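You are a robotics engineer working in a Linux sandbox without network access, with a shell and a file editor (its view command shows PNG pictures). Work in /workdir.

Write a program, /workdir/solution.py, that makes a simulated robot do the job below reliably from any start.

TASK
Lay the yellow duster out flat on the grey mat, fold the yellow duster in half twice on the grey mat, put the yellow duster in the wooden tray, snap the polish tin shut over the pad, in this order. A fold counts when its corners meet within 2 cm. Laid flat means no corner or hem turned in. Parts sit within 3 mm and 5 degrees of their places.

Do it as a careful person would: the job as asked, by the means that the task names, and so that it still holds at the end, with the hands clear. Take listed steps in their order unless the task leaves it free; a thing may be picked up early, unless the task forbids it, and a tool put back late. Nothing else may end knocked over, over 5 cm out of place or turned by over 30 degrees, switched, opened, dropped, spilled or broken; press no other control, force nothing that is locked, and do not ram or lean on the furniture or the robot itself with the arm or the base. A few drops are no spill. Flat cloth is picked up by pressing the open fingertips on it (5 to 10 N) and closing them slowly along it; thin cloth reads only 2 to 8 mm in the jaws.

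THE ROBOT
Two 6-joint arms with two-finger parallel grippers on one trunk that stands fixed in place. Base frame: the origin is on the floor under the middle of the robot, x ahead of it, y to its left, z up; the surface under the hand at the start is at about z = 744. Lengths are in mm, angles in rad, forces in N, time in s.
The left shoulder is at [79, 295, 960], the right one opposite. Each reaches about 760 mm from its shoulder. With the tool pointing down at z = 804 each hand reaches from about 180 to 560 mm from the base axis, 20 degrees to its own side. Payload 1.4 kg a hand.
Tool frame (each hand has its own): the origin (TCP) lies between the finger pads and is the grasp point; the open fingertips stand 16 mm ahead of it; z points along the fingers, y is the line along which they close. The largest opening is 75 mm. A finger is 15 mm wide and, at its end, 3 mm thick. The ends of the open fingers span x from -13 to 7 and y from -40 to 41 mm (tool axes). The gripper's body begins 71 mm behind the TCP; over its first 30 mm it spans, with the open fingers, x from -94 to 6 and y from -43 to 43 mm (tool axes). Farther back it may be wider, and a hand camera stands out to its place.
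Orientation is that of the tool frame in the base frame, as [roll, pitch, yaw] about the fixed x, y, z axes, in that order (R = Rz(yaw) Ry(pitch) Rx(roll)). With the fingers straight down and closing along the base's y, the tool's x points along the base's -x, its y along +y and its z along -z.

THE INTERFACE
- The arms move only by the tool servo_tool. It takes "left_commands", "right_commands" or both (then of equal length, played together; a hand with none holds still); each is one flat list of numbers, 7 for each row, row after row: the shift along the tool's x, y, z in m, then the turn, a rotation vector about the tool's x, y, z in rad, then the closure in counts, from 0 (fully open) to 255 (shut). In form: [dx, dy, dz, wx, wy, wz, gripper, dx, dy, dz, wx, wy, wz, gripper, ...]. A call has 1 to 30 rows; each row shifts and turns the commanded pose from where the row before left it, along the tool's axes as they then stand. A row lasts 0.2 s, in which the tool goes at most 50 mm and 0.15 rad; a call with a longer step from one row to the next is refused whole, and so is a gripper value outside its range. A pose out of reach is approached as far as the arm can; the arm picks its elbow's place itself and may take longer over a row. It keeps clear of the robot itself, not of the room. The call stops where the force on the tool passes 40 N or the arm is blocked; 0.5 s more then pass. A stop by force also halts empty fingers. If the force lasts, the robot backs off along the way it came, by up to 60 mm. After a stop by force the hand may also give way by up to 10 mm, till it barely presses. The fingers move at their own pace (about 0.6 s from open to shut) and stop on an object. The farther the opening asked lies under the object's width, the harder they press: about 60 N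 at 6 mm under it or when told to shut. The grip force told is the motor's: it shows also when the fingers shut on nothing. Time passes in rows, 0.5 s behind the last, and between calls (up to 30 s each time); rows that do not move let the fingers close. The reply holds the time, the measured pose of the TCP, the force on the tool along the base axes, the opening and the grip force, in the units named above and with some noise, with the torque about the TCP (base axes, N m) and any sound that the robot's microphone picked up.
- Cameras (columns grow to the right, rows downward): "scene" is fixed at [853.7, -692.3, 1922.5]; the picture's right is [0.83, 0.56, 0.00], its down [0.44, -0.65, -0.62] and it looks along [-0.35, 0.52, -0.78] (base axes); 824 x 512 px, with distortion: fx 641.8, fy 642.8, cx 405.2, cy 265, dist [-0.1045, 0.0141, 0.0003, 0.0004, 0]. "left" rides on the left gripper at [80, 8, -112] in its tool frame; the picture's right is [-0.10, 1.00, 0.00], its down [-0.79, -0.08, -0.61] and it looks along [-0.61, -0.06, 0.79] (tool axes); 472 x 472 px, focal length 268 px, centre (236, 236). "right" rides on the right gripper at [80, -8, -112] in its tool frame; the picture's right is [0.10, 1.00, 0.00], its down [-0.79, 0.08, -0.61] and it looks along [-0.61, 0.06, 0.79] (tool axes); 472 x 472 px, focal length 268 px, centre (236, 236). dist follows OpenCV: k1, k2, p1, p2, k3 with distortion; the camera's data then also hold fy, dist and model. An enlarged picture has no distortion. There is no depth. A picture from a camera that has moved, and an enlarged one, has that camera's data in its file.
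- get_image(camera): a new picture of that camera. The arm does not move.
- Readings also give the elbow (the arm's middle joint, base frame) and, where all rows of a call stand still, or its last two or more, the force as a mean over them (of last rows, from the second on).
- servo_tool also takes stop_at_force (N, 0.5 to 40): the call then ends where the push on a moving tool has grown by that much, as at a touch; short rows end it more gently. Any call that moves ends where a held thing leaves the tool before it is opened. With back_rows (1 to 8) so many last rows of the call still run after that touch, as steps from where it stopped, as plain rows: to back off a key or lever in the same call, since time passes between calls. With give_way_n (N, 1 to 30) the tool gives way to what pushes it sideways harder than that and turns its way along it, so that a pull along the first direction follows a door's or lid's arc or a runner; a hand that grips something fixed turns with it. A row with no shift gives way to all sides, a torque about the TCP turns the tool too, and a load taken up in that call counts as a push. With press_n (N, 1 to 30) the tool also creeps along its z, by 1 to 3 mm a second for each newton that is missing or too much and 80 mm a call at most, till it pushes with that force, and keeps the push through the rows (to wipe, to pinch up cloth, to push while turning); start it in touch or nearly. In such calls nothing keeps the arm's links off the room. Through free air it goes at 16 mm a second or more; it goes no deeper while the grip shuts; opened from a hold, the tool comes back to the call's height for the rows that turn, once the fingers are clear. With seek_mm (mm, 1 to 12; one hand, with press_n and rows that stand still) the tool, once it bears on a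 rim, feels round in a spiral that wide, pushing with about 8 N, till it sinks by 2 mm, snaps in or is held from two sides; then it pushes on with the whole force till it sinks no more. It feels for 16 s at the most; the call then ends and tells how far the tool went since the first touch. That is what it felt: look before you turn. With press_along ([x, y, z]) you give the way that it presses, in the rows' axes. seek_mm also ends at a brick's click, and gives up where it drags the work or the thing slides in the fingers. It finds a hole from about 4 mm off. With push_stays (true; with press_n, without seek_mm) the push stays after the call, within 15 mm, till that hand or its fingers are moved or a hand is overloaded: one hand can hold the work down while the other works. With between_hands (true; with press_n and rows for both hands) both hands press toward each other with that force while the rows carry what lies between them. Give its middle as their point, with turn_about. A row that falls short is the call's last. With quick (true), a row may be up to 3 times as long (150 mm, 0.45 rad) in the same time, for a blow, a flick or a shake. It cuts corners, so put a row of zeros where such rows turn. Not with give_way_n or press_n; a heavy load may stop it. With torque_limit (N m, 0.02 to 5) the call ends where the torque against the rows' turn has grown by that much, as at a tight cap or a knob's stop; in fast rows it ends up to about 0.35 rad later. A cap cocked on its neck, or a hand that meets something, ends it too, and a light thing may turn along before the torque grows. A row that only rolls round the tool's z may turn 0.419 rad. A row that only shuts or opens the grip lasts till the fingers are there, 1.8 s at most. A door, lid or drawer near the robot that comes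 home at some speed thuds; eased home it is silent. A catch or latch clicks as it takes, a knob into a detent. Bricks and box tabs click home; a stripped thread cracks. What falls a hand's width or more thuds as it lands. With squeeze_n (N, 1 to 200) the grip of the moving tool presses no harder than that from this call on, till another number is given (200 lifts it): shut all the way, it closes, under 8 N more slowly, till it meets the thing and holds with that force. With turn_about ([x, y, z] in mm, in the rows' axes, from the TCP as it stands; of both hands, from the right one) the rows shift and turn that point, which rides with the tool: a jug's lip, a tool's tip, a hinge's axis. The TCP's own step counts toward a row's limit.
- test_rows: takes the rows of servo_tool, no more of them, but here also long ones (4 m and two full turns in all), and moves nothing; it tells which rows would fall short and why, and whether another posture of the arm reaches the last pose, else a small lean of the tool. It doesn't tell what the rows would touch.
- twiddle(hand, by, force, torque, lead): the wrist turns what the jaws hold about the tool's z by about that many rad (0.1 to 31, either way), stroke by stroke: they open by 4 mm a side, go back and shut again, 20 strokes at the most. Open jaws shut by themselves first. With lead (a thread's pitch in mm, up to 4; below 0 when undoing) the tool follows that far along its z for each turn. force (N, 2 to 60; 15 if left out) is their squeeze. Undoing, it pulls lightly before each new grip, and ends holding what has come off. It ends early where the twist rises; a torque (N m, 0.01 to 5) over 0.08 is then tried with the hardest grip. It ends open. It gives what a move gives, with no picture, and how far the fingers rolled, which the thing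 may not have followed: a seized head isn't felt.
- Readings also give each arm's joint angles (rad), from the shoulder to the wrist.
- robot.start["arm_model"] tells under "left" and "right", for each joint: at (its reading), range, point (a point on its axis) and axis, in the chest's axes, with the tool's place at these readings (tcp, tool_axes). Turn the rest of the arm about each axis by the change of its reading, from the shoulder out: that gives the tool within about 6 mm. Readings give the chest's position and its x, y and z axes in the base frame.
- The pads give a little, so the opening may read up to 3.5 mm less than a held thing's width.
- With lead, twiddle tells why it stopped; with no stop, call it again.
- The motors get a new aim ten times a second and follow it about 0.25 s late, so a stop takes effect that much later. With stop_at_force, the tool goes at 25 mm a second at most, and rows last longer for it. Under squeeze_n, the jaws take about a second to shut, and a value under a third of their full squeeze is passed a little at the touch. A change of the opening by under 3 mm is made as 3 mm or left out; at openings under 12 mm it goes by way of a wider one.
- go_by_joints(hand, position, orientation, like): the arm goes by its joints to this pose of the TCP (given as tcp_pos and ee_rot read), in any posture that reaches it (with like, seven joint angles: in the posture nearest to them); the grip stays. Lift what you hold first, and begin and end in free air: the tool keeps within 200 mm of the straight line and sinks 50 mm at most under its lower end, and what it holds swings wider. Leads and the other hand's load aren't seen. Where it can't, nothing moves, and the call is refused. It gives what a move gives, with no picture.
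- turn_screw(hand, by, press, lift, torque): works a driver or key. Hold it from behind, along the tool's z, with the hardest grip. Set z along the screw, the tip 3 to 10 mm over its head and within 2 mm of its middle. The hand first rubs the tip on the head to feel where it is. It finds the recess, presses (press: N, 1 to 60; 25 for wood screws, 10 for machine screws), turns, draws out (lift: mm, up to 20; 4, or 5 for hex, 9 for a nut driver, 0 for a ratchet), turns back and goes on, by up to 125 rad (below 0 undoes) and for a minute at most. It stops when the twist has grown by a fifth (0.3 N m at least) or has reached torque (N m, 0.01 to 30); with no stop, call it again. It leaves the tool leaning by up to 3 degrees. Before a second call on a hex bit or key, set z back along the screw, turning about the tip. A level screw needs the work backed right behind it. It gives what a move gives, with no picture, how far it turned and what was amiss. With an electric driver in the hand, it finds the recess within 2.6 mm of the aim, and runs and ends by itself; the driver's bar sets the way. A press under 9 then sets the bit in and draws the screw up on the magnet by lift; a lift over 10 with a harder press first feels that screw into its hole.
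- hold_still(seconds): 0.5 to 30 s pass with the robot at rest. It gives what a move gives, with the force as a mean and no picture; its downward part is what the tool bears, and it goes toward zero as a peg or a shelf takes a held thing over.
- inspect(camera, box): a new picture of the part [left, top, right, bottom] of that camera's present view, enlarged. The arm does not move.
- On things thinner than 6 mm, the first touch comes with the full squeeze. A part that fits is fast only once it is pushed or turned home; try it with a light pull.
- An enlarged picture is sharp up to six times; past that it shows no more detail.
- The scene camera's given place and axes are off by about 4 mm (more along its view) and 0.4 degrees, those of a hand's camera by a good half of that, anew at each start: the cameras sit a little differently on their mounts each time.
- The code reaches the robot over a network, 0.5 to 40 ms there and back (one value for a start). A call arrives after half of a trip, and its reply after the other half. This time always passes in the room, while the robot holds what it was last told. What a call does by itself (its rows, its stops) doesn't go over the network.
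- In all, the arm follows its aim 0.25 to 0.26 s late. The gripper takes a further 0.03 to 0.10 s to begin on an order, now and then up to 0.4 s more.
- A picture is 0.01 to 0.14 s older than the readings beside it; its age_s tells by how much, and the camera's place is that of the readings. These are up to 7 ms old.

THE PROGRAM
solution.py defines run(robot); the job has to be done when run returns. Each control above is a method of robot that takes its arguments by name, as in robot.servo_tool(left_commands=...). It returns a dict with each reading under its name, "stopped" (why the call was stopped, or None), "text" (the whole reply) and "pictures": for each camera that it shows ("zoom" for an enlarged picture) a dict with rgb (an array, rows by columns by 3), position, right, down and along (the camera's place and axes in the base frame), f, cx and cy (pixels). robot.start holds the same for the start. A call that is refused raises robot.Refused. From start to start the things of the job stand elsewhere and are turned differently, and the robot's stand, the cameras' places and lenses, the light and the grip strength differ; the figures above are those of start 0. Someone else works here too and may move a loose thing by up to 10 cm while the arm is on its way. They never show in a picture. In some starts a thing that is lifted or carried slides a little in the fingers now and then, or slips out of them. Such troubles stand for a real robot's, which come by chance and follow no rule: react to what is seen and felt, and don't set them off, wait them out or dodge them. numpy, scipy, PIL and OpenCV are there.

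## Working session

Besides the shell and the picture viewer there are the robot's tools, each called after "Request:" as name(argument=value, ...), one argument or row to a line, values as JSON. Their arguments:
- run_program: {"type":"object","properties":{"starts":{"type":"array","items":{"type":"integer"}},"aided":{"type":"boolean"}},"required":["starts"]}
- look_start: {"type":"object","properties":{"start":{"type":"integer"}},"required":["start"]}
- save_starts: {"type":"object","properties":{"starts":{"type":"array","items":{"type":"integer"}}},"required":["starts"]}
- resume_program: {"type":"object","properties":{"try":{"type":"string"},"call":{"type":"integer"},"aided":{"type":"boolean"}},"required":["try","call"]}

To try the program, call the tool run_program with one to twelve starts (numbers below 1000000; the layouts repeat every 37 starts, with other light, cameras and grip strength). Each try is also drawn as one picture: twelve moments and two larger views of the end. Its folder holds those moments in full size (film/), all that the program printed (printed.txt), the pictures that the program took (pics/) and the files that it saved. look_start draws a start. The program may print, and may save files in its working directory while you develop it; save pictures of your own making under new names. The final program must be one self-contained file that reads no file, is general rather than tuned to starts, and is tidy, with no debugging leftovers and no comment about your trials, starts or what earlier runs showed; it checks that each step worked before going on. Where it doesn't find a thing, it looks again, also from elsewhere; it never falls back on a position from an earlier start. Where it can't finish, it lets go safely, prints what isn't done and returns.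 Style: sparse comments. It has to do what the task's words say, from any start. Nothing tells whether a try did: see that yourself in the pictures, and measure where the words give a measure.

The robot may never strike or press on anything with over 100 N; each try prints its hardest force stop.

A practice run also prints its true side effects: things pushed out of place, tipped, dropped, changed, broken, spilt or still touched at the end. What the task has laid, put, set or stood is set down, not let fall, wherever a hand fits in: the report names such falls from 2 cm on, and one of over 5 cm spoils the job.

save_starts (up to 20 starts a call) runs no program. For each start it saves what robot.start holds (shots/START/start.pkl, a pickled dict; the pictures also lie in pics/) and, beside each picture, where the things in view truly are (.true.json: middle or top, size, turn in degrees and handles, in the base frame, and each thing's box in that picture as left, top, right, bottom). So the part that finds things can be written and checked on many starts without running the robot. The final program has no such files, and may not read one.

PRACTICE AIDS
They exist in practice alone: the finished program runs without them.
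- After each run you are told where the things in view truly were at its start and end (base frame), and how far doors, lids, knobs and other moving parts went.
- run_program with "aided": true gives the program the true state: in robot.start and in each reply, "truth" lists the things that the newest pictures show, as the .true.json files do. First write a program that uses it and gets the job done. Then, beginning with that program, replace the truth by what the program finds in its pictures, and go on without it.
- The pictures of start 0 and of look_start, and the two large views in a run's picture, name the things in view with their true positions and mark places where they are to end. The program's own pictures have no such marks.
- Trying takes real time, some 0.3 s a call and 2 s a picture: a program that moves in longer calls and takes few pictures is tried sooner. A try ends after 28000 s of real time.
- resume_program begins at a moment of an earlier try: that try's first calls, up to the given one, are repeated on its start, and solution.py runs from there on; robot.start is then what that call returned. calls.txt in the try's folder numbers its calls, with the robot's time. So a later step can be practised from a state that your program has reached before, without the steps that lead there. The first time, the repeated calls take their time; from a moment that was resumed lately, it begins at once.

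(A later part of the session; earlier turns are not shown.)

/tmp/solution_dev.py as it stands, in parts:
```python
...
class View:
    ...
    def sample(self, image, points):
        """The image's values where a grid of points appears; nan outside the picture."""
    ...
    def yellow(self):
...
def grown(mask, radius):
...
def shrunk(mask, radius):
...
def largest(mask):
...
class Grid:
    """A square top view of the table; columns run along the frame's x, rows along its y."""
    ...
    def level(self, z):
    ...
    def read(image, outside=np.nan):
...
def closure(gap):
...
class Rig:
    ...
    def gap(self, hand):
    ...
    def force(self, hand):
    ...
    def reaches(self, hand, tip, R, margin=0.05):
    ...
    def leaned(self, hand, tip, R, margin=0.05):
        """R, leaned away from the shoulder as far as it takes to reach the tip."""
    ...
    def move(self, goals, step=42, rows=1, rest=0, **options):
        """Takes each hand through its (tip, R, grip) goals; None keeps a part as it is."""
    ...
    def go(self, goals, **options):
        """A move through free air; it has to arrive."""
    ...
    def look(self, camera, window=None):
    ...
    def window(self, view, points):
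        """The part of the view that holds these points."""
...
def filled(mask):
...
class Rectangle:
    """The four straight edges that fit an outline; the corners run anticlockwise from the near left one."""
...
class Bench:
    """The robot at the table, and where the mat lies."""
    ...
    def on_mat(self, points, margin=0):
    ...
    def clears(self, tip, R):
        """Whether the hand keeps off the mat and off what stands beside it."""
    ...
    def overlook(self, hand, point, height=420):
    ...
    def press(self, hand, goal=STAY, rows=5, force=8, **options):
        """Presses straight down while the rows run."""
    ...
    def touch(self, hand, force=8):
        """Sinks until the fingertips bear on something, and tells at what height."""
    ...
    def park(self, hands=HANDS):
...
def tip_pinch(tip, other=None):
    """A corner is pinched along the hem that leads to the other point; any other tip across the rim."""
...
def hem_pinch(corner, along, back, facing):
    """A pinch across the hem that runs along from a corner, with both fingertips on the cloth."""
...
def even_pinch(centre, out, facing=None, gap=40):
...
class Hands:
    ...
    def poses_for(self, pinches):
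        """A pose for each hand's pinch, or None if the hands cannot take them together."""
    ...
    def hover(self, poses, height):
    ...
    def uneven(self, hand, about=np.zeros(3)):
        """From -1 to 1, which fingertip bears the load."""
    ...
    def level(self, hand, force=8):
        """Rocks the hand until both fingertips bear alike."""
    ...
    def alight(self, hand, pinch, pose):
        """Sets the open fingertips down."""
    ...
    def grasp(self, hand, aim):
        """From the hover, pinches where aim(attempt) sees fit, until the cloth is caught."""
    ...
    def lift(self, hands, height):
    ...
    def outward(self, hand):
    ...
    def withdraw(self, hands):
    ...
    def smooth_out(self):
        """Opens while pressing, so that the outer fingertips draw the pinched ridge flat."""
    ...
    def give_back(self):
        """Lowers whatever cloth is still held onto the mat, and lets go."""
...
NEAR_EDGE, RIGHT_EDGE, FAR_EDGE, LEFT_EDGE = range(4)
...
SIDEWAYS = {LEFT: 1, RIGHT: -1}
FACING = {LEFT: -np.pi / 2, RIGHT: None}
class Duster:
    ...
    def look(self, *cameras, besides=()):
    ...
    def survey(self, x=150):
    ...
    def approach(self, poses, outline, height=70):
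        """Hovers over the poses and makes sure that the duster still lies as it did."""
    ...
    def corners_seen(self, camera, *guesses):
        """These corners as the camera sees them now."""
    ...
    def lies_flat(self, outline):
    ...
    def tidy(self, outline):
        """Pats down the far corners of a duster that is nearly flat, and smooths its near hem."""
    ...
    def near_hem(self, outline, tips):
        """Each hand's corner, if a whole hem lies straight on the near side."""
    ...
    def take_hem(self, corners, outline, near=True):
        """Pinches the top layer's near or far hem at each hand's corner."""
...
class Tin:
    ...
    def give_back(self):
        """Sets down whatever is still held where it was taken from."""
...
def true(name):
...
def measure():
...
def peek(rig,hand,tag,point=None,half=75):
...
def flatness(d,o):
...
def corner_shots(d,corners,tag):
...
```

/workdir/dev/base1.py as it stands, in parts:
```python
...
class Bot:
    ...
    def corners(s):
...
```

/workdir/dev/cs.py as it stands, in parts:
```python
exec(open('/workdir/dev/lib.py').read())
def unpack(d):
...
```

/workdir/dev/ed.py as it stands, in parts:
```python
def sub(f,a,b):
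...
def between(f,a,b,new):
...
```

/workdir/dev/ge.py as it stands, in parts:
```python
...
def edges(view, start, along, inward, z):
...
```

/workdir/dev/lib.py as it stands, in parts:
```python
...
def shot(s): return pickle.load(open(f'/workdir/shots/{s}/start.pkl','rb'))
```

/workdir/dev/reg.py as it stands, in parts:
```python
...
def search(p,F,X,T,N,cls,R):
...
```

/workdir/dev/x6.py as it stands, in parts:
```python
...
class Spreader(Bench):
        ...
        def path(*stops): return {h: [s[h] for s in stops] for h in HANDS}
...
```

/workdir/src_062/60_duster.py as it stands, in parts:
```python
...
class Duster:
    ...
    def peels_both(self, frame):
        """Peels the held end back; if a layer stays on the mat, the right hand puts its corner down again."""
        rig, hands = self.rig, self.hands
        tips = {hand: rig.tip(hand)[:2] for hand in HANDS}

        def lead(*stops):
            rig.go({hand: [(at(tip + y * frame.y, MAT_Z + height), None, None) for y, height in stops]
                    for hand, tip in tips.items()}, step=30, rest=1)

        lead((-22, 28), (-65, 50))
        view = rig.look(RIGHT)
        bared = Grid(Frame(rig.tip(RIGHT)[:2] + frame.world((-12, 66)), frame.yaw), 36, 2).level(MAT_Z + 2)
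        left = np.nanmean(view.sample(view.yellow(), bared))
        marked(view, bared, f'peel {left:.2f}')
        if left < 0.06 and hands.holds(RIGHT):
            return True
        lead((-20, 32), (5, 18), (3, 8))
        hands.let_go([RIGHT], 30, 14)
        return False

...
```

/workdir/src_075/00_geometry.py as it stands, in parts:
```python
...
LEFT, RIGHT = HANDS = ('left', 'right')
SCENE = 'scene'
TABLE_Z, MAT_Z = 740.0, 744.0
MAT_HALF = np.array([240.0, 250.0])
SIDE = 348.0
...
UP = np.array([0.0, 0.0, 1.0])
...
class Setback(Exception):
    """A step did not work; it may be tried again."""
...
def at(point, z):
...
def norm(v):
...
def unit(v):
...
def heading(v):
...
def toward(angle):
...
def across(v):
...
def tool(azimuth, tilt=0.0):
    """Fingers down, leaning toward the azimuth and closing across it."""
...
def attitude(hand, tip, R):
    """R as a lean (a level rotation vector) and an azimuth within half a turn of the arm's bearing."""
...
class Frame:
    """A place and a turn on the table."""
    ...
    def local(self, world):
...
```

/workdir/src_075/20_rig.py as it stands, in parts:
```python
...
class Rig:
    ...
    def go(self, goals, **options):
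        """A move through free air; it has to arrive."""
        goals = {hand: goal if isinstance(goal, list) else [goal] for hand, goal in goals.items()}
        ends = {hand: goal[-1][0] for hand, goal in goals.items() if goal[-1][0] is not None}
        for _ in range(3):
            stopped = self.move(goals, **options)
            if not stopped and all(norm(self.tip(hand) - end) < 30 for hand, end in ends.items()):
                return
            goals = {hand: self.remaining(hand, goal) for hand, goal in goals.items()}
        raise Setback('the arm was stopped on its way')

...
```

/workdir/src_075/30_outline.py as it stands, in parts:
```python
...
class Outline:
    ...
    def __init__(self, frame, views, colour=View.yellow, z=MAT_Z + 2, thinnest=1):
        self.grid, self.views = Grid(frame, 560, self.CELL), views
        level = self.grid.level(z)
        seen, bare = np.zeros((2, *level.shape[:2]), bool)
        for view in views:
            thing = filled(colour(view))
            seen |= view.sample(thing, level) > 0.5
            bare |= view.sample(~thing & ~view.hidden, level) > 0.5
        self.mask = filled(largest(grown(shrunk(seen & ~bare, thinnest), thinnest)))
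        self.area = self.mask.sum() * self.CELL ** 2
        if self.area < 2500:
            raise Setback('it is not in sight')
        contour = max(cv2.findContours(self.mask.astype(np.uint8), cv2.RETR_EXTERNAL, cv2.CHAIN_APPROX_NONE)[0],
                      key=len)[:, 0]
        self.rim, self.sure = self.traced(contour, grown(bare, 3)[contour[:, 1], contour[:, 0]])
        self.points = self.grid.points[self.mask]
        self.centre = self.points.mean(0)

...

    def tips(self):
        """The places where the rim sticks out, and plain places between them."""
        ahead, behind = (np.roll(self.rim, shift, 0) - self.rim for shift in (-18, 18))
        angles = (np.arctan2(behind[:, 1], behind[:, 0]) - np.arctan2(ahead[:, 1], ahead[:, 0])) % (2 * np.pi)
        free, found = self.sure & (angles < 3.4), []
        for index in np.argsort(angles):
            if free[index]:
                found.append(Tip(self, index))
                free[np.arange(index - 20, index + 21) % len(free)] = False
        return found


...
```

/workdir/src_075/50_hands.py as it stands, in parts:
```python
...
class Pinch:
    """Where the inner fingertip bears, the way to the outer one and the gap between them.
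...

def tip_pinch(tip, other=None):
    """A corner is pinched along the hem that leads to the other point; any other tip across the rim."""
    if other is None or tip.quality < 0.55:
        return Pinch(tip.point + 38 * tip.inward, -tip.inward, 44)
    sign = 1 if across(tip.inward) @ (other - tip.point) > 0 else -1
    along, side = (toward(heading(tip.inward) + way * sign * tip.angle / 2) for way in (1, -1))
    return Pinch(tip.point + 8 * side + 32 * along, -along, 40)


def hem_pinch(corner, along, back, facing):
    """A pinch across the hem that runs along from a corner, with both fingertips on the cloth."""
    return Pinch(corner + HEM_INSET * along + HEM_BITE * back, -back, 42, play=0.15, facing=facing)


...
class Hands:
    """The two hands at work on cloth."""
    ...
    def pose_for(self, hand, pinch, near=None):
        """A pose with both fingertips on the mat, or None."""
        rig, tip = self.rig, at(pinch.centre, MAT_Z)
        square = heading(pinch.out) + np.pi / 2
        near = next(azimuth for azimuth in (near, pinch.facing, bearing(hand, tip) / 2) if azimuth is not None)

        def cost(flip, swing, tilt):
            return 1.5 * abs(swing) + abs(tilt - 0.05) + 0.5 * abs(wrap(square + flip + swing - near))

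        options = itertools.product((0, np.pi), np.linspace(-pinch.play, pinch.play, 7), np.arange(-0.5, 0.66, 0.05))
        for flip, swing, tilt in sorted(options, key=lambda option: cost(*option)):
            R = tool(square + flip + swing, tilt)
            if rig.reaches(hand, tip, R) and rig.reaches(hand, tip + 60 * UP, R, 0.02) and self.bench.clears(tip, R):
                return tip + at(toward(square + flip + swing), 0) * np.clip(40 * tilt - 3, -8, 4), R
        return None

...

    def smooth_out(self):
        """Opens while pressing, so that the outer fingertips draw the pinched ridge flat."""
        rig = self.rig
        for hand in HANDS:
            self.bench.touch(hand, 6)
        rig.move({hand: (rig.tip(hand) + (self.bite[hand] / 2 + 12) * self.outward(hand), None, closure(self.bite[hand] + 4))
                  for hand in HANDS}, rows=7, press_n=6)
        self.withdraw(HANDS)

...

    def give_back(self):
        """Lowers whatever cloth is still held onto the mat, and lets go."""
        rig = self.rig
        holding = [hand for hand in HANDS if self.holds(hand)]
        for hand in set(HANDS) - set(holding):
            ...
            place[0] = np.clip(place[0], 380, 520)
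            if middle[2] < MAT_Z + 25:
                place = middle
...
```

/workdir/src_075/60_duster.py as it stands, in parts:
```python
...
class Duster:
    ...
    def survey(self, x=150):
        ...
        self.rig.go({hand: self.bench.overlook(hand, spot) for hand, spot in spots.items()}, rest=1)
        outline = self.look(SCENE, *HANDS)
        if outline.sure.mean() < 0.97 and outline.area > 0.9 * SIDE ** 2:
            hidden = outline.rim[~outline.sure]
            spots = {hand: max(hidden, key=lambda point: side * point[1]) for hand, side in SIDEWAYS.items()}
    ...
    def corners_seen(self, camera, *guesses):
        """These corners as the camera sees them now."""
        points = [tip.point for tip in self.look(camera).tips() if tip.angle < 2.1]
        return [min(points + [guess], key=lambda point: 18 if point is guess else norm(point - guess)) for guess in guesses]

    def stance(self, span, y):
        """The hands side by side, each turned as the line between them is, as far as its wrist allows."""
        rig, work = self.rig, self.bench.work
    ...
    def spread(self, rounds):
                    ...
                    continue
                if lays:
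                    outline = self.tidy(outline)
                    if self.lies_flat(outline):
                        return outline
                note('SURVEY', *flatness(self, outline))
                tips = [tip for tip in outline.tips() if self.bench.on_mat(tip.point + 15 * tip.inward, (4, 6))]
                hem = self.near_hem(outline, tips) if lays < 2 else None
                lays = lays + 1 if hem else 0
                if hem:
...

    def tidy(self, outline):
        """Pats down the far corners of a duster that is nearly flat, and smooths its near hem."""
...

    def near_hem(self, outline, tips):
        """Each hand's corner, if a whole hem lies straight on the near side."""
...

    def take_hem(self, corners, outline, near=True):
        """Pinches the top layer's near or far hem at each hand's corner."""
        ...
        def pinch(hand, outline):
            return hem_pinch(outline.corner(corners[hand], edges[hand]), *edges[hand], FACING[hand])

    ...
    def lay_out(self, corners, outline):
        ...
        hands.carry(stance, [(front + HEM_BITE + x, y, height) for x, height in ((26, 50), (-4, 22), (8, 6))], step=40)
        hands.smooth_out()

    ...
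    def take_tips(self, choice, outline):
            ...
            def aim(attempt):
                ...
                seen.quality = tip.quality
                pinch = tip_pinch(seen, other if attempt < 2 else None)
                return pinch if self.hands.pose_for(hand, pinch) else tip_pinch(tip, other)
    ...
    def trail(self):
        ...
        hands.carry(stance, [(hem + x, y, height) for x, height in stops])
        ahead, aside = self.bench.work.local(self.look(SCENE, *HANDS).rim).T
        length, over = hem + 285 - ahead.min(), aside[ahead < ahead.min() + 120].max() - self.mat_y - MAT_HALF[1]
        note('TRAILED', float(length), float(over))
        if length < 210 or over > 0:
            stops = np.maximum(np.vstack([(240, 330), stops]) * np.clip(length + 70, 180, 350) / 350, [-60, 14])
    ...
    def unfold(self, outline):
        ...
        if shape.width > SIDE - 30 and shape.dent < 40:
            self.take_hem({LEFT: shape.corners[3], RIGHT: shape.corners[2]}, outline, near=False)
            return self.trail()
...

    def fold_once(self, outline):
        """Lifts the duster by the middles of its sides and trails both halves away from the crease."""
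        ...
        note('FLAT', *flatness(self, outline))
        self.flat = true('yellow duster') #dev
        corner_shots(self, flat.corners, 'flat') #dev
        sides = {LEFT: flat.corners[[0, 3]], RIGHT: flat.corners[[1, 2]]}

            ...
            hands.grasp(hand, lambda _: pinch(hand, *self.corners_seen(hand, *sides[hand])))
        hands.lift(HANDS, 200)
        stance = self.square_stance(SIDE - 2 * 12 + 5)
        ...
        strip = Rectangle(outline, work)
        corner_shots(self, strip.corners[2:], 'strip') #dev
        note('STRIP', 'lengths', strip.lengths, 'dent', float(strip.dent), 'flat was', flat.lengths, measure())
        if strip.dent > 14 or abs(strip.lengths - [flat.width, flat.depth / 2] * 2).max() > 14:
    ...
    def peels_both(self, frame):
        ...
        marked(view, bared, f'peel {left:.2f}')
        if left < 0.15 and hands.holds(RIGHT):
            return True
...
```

```bash
cd /workdir; grep -h "^STRIP" runs/075_start*/log.txt runs/052_start*/log.txt | python3 -c "
import sys,re,numpy as np
for l in sys.stdin:
    a,b=[np.array(x.split(),float) for x in re.findall(r'\[([-\d. ]+)\]',l)[:2]]; p=re.search(r'pairs \[(.*?)\]',l).group(1)
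    print((a-[(b[0]+b[2])/2,(b[1]+b[3])/4]*2).round().astype(int).tolist(),'d%.0f'%float(re.search(r'dent (\S+)',l).group(1)),sorted(set(map(float,p.split()))),end=' | ')
" | fold -w 200; cat > /tmp/rc.py <<'E'
exec(open('/workdir/dev/lib.py').read())
def note(*a): pass
class R0: start=shot(0)
b=Bench(R0); h=Hands(b)
src=open('/workdir/src/50_hands.py').read()
for top in (0.66,1.0):
  exec(src.replace('np.arange(-0.5, 0.66, 0.05)',f'np.arange(-{top}, {top}, 0.05)')); h=Hands(b)
  for mx,my in ((495,-75),(495,-175),(545,-125),(545,-225),(595,-75),(595,-225)):
    b.mat=b.rig.mat=Frame((mx,my),0); near=mx-MAT_HALF[0]; fr=np.clip(290,near+12,near+110); mid=np.clip(0,my-58,my+58); o=[]
    for nm,c,dg in (('NL',(fr,mid+175),2.356),('NR',(fr,mid-175),-2.356),('FR',(fr+350,mid-175),-.785),('FL',(fr+350,mid+175),.785)):
        r=None
        for sw,hand in itertools.product((0,.4,-.4,.78,-.78),HANDS):
            out=toward(dg+sw); p=h.pose_for(hand,Pinch(np.array(c)-12*toward(dg)-50*out,out,22,play=0.1))
            if p: r=f'{hand[0]}{sw} t{np.degrees(np.arccos(-p[1][2,2])):.0f}'; break
        o.append(f'{nm} {r}')
    print(top,mx,my,*o)
E
python3 /tmp/rc.py; grep -n "MAT_HALF\|^SIDE" src/00_geometry.py
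```

```text
[7, -2, 3, 3] d5 [3.0] | [5, -3, 6, 3] d9 [19.0, 20.0] | [5, 11, 20, -12] d21 [18.0, 32.0] | [4, -5, 6, -5] d13 [3.0, 6.0] | [4, 0, 3, 1] d6 [6.0, 21.0] | [5, 1, 2, 0] d4 [10.0, 12.0] | [7, -5, 10, -6
] d4 [6.0, 7.0] | [8, -1, 4, 3] d9 [4.0, 28.0] | [6, -2, 21, -3] d17 [22.0, 32.0] | [4, 1, 4, -4] d5 [5.0, 14.0] | [5, -3, 4, -1] d6 [7.0, 21.0] | [0, -6, 4, 5] d8 [3.0, 12.0] | [7, 4, 25, -2] d26 [22
.0, 34.0] | [8, -1, 8, 6] d6 [10.0, 24.0] | [4, -4, 4, -1] d12 [4.0, 8.0] | [2, 3, 8, -15] d18 [8.0, 28.0] | [6, -2, 6, 2] d6 [2.0, 4.0] | [7, -4, 7, -2] d9 [2.0, 7.0] | [9, -2, 6, 2] d9 [6.0, 14.0] |
 [4, -2, 5, 1] d4 [3.0, 15.0] | [7, -2, 6, 0] d5 [8.0, 14.0] | [4, -2, 5, 1] d6 [6.0] | [4, 1, 0, -1] d10 [8.0, 11.0] | 0.66 495 -75 NL l0 t2 NR l0 t14 FR r0 t22 FL l0 t25
0.66 495 -175 NL l0 t2 NR l0 t34 FR r0 t19 FL l0 t31
0.66 545 -125 NL l0 t2 NR l0 t25 FR r0 t28 FL l0.4 t37
0.66 545 -225 NL l0 t2 NR r0 t2 FR r0 t28 FL None
0.66 595 -75 NL l0 t2 NR l0 t22 FR None FL None
0.66 595 -225 NL l0 t2 NR r0 t2 FR r-0.4 t37 FL None
1.0 495 -75 NL l0 t3 NR l0 t14 FR r0 t23 FL l0 t26
1.0 495 -175 NL l0 t3 NR l0 t34 FR r0 t20 FL l0 t32
1.0 545 -125 NL l0 t3 NR l0 t26 FR r0 t29 FL l0.4 t37
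1.0 545 -225 NL l0 t3 NR r0 t3 FR r0 t29 FL None
1.0 595 -75 NL l0 t3 NR l0 t23 FR r0 t40 FL None
1.0 595 -225 NL l0 t3 NR r0 t3 FR r0 t40 FL None
17:MAT_HALF = np.array([240.0, 250.0])
18:SIDE = 348.0
```

```bash
cd /workdir; cat dev/ed.py; cat > /tmp/e1.py <<'E'
import sys; sys.path.insert(0,'dev')
from ed import *
# thin notches where one view is blocked
sub(O,"""        self.mask = filled(largest(grown(shrunk(seen & ~bare, thinnest), thinnest)))
""","""        mask = largest(grown(shrunk(seen & ~bare, thinnest), thinnest))
        self.mask = filled(largest(mask | seen & shrunk(grown(mask, 8), 8)))
""")
# a pinch with both fingertips on the cloth
between(H,"def tip_pinch(","def hem_pinch(",'''def tip_pinch(tip, other=None, depth=50):
    """A corner is pinched along the hem that leads to the other point, well inside so that its tip is not creased."""
    if tip.quality < 0.55:
        return Pinch(tip.point + 38 * tip.inward, -tip.inward, 44)
    if other is None:
        return Pinch(tip.point + (depth + 6) * tip.inward, -tip.inward, 42)
    sign = 1 if across(tip.inward) @ (other - tip.point) > 0 else -1
    along, side = (toward(heading(tip.inward) + way * sign * tip.angle / 2) for way in (1, -1))
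    return Pinch(tip.point + 9 * side + depth * along, -along, 40)


''')
sub(D,"pinch = tip_pinch(seen, other if attempt < 2 else None)","pinch = tip_pinch(seen, other) if attempt < 2 else tip_pinch(seen, depth=32)")
# slips end a move
sub(R,"""                return
            goals = {hand: self.remaining""","""                return
            if 'left the tool' in (stopped or '') and any(self.grip[hand] > 250 and self.gap(hand) < 1 for hand in goals):
                raise Setback('something slipped out of the fingers')
            goals = {hand: self.remaining""")
sub(H,"if middle[2] < MAT_Z + 25:","if middle[2] < MAT_Z + 110 and self.bench.on_mat(middle, 10):")
sub(D,"""        ahead, aside = self.bench.work.local(self.look(SCENE, *HANDS).rim).T
""","""        outline = self.look(SCENE, *HANDS)
        ahead, aside = self.bench.work.local(outline.rim).T
""")
sub(D,"        if length < 210 or over > 0:","        if 20 < length < 210 and outline.sure[ahead.argmin()] or over > 0:")
# smoothing
between(H,"    def smooth_out(self):","    def give_back(self):",'''    def smooth_out(self, hands):
        """Opens while pressing, so that the outer fingertips draw the pinched ridge flat."""
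        rig = self.rig
        for hand in hands:
            self.bench.touch(hand, 6)
        rig.move({hand: (rig.tip(hand) + (self.bite[hand] / 2 + 12) * self.outward(hand), None, closure(self.bite[hand] + 4))
                  for hand in hands}, rows=7, press_n=6)
        self.withdraw(hands)

    def stroke(self, hand, pinch, pose, way, shift):
        """Sets the fingertips down, and opens them by that way while the hand shifts outward."""
        rig = self.rig
        self.alight(hand, pinch, pose)
        self.level(hand)
        start = rig.tip(hand) #dev
        self.bench.press(hand, (rig.tip(hand) + shift * self.outward(hand), None, closure(pinch.gap + way)), rows=7)
        note('STROKE', hand, float(way), float(shift), float((rig.tip(hand) - start) @ self.outward(hand)), rig.gap(hand), rig.force(hand), float(self.uneven(hand) * self.outer[hand]))
        rig.move({hand: [(rig.tip(hand) + height * UP, None, None) for height in (15, 90)]})

    def prodding(self, hand, point, azimuths):
        """The steepest way for the shut fingers to touch the point, or None."""
        tip = at(point, MAT_Z)
        ways = [self.rig.leaned(hand, tip, tool(azimuth)) for azimuth in azimuths]
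        return next((R for R in ways if self.rig.reaches(hand, tip, R) and self.bench.clears(tip, R)), None)

''')
sub(D,"hands.smooth_out()","hands.smooth_out(HANDS)")
between(D,"                if lays:\n","                note('SURVEY'",'''                if lays:
                    outline = self.smooth_hem(outline)
                    if self.lies_flat(outline):
                        outline, pointed = self.open_corners(outline)
                        if self.lies_flat(outline) and (pointed or self.lenient()):
                            return outline
                        lays += not pointed
''')
between(D,"    def tidy(self, outline):","    def near_hem(",'''    def lenient(self):
        return False

    def smooth_hem(self, outline):
        """Draws out the pleats along the near hem of a duster that is nearly flat."""
        for _ in range(2):
            shape = Rectangle(outline, self.bench.work)
            if outline.area < 0.92 * SIDE ** 2 or shape.dent > 36:
                break
            note('SURVEY', *flatness(self, outline))
            middle, along = shape.middle(FAR_EDGE)
            side, depth = Frame(middle, heading(along)).local(outline.rim).T
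            slack = np.where((depth > 270) & (abs(side) < 160) & outline.sure, SIDE - depth, 0)
            point, out, way = outline.rim[slack.argmax()], across(along), min(slack.max() + 8, 34)
            hand, pinch = LEFT if point[1] > -60 else RIGHT, Pinch(point - 48 * out, out, 40, play=0.3)
            pose = slack.max() > 9 and self.hands.pose_for(hand, pinch)
            if not pose:
                break
            note('SMOOTH', hand, float(slack.max()), point)
            self.bench.park(set(HANDS) - {hand})
            self.hands.hover({hand: pose}, 60)
            self.hands.stroke(hand, pinch, pose, way, way / 2)
            outline = self.survey()
        return outline

    def open_corners(self, outline):
        """Strokes out the corners whose tips are turned in; tells the outline and whether none is left."""
        note('SURVEY', *flatness(self, outline))
        shape = Rectangle(outline, self.bench.work)
        blunt, stroked = [index for index in range(4) if self.is_blunt(shape, index)], False
        for _ in range(2):
            if not any([self.stroke_corner(shape, index) for index in blunt]):
                break
            blunt, stroked = [index for index in blunt if self.is_blunt(shape, index)], True
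        return self.survey() if stroked else outline, not blunt

    def is_blunt(self, shape, index):
        """Whether the corner is wide just behind its tip."""
        rig, corner, hand = self.rig, shape.corners[index], LEFT if index in (0, 3) else RIGHT
        spots = Grid(Frame(corner, heading(corner - shape.centre)), 36, 0.5).level(MAT_Z + 2)
        close = rig.look(SCENE, rig.window(rig.scene, spots[::8, ::8].reshape(-1, 3)))
        if not (close.sample(close.hidden, spots[36:-36, 36:-36]) < 0.5).all():
            self.bench.park(set(HANDS) - {hand})
            rig.go({hand: self.bench.overlook(hand, corner, 380)}, rest=1)
            close = rig.look(hand, rig.window(rig.look(hand), spots[::8, ::8].reshape(-1, 3)))
        cloth = largest(close.sample(close.yellow(), spots) > 0.5)
        tip = np.flatnonzero(cloth.sum(0) > 1).max(initial=0)
        width = 0.5 * cloth[:, max(tip - 10, 0):tip + 1].any(1).sum()
        blunted(close, index, corner, width, tip / 2 - 36) #dev
        return width > 23

    def stroke_corner(self, shape, index):
        """One fingertip pins the cloth while the other strokes over the corner; False if it is out of reach."""
        hands, corner, inward = self.hands, shape.corners[index], shape.inward(index)

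        def pinch(corner, swing):
            out = toward(heading(-inward.sum(0)) + swing)
            return Pinch(corner + 9 * inward.sum(0) - 50 * out, out, 22, play=0.1)

        for swing, hand in itertools.product((0, 0.4, -0.4, 0.78, -0.78), HANDS if index in (0, 3) else HANDS[::-1]):
            pose = hands.pose_for(hand, pinch(corner, swing))
            if pose:
                self.bench.park(set(HANDS) - {hand})
                hands.hover({hand: pose}, 80)
                aim = pinch(self.look(hand).corner(corner, inward), swing)
                hands.stroke(hand, aim, hands.pose_for(hand, aim, attitude(hand, *pose)[2]) or pose, 50, 29)
                peek(self.rig, hand, 'stroked', at(corner, 750), half=60)
                self.bench.park([hand])
                return True
        return False

''')
# unfolding and the first fold
sub(D,"""            self.take_hem({LEFT: shape.corners[3], RIGHT: shape.corners[2]}, outline, near=False)""","""            self.take_hem({LEFT: shape.corners[3], RIGHT: shape.corners[2]}, outline, near=False, inset=20)""")
sub(D,"def take_hem(self, corners, outline, near=True):","def take_hem(self, corners, outline, near=True, inset=0):")
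sub(D,"return hem_pinch(outline.corner(corners[hand], edges[hand]), *edges[hand], FACING[hand])","return hem_pinch(outline.corner(corners[hand], edges[hand]) + inset * edges[hand].sum(0), *edges[hand], FACING[hand])")
between(D,"        self.flat = true('yellow duster') #dev","        hands.lift(HANDS, 200)",'''        self.flat = true('yellow duster') #dev
        self.take_middles({LEFT: flat.corners[[0, 3]], RIGHT: flat.corners[[1, 2]]}, outline)
''')
sub(D,"""    def fold_once(self, outline):""",'''    def take_middles(self, sides, outline):
        """Pinches each hand's side halfway between its near and far corner, anew if the cloth gathers unevenly."""
        hands = self.hands

        def pinch(hand, near, far):
            out = unit(near - far)
            return even_pinch((near + far) / 2 + SIDEWAYS[hand] * 12 * across(out), out, FACING[hand])

        def lopsided(hand, seen):
            near, far = sides[hand]
            found = [seen.corner_near(corner + 15 * way * unit(far - near), 28) for corner, way in ((near, 1), (far, -1))]
            note('LOPSIDED', hand, *[None if corner is None else float(norm(corner - self.rig.tip(hand)[:2])) for corner in found], measure(), self.rig.tip(hand))
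            return self.rig.gap(hand) > 6 or all(corner is not None for corner in found) and np.ptp(
                np.linalg.norm(found - self.rig.tip(hand)[:2], axis=1)) > 14

        poses, waiting = hands.poses_for({hand: pinch(hand, *sides[hand]) for hand in HANDS}), HANDS
        self.approach(poses, outline, 140)
        for again in (True, False):
            for hand in waiting:
                hands.grasp(hand, lambda _: pinch(hand, *self.corners_seen(hand, *sides[hand])))
            seen = again and self.look(SCENE, *HANDS)
            waiting = [hand for hand in HANDS if again and lopsided(hand, seen)]
            if waiting:
                hands.smooth_out(waiting, even=True)
                hands.hover({hand: poses[hand] for hand in waiting}, 140)

    def fold_once(self, outline):''')
sub(H,'''    def smooth_out(self, hands):
        """Opens while pressing, so that the outer fingertips draw the pinched ridge flat."""''','''    def smooth_out(self, hands, even=False):
        """Opens while pressing, so that the outer fingertips, or all of them, draw the pinched ridge flat."""''')
sub(H,"""        rig.move({hand: (rig.tip(hand) + (self.bite[hand] / 2 + 12) * self.outward(hand), None, closure(self.bite[hand] + 4))
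                  for hand in hands}, rows=7, press_n=6)""","""        shifts = {hand: (0 if even else self.bite[hand] / 2 + 12) * self.outward(hand) for hand in hands}
        rig.move({hand: (rig.tip(hand) + shifts[hand], None, closure(self.bite[hand] + 4)) for hand in hands}, rows=7, press_n=6)""")
between(D,"        points = [tip.point for tip in self.look(camera)","\n    def stance",'''        seen = self.look(camera)
        return [guess if (corner := seen.corner_near(guess, 18)) is None else corner for guess in guesses]
''')
sub(O,"    def tips(self):",'''    def corner_near(self, guess, reach):
        """The nearest tip that is about square, or None."""
        points = [tip.point for tip in self.tips() if tip.angle < 2.1 and norm(tip.point - guess) < reach]
        return min(points, key=lambda point: norm(point - guess), default=None)

    def tips(self):''')
sub(D,"        corner_shots(self, strip.corners[2:], 'strip') #dev\n","")
sub(D,"if left < 0.15 and","if left < 0.06 and")
E
python3 /tmp/e1.py; grep -n "def slope\|def at(" -A4 src/00_geometry.py | head -20
```

```text
def sub(f,a,b):
    s=open(f).read(); assert s.count(a)==1,(f,a,s.count(a)); open(f,'w').write(s.replace(a,b))
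def between(f,a,b,new):
    s=open(f).read(); i=s.index(a); j=s.index(b,i+len(a)); open(f,'w').write(s[:i]+new+s[j:])
G,C,R,O,B,H,D,T,J=['/workdir/src/'+n+'.py' for n in '00_geometry 10_camera 20_rig 30_outline 40_bench 50_hands 60_duster 70_tin 80_run'.split()]
47:def at(point, z):
48-    return vec(point[0], point[1], z)
49-
50-
51-def norm(v):
```

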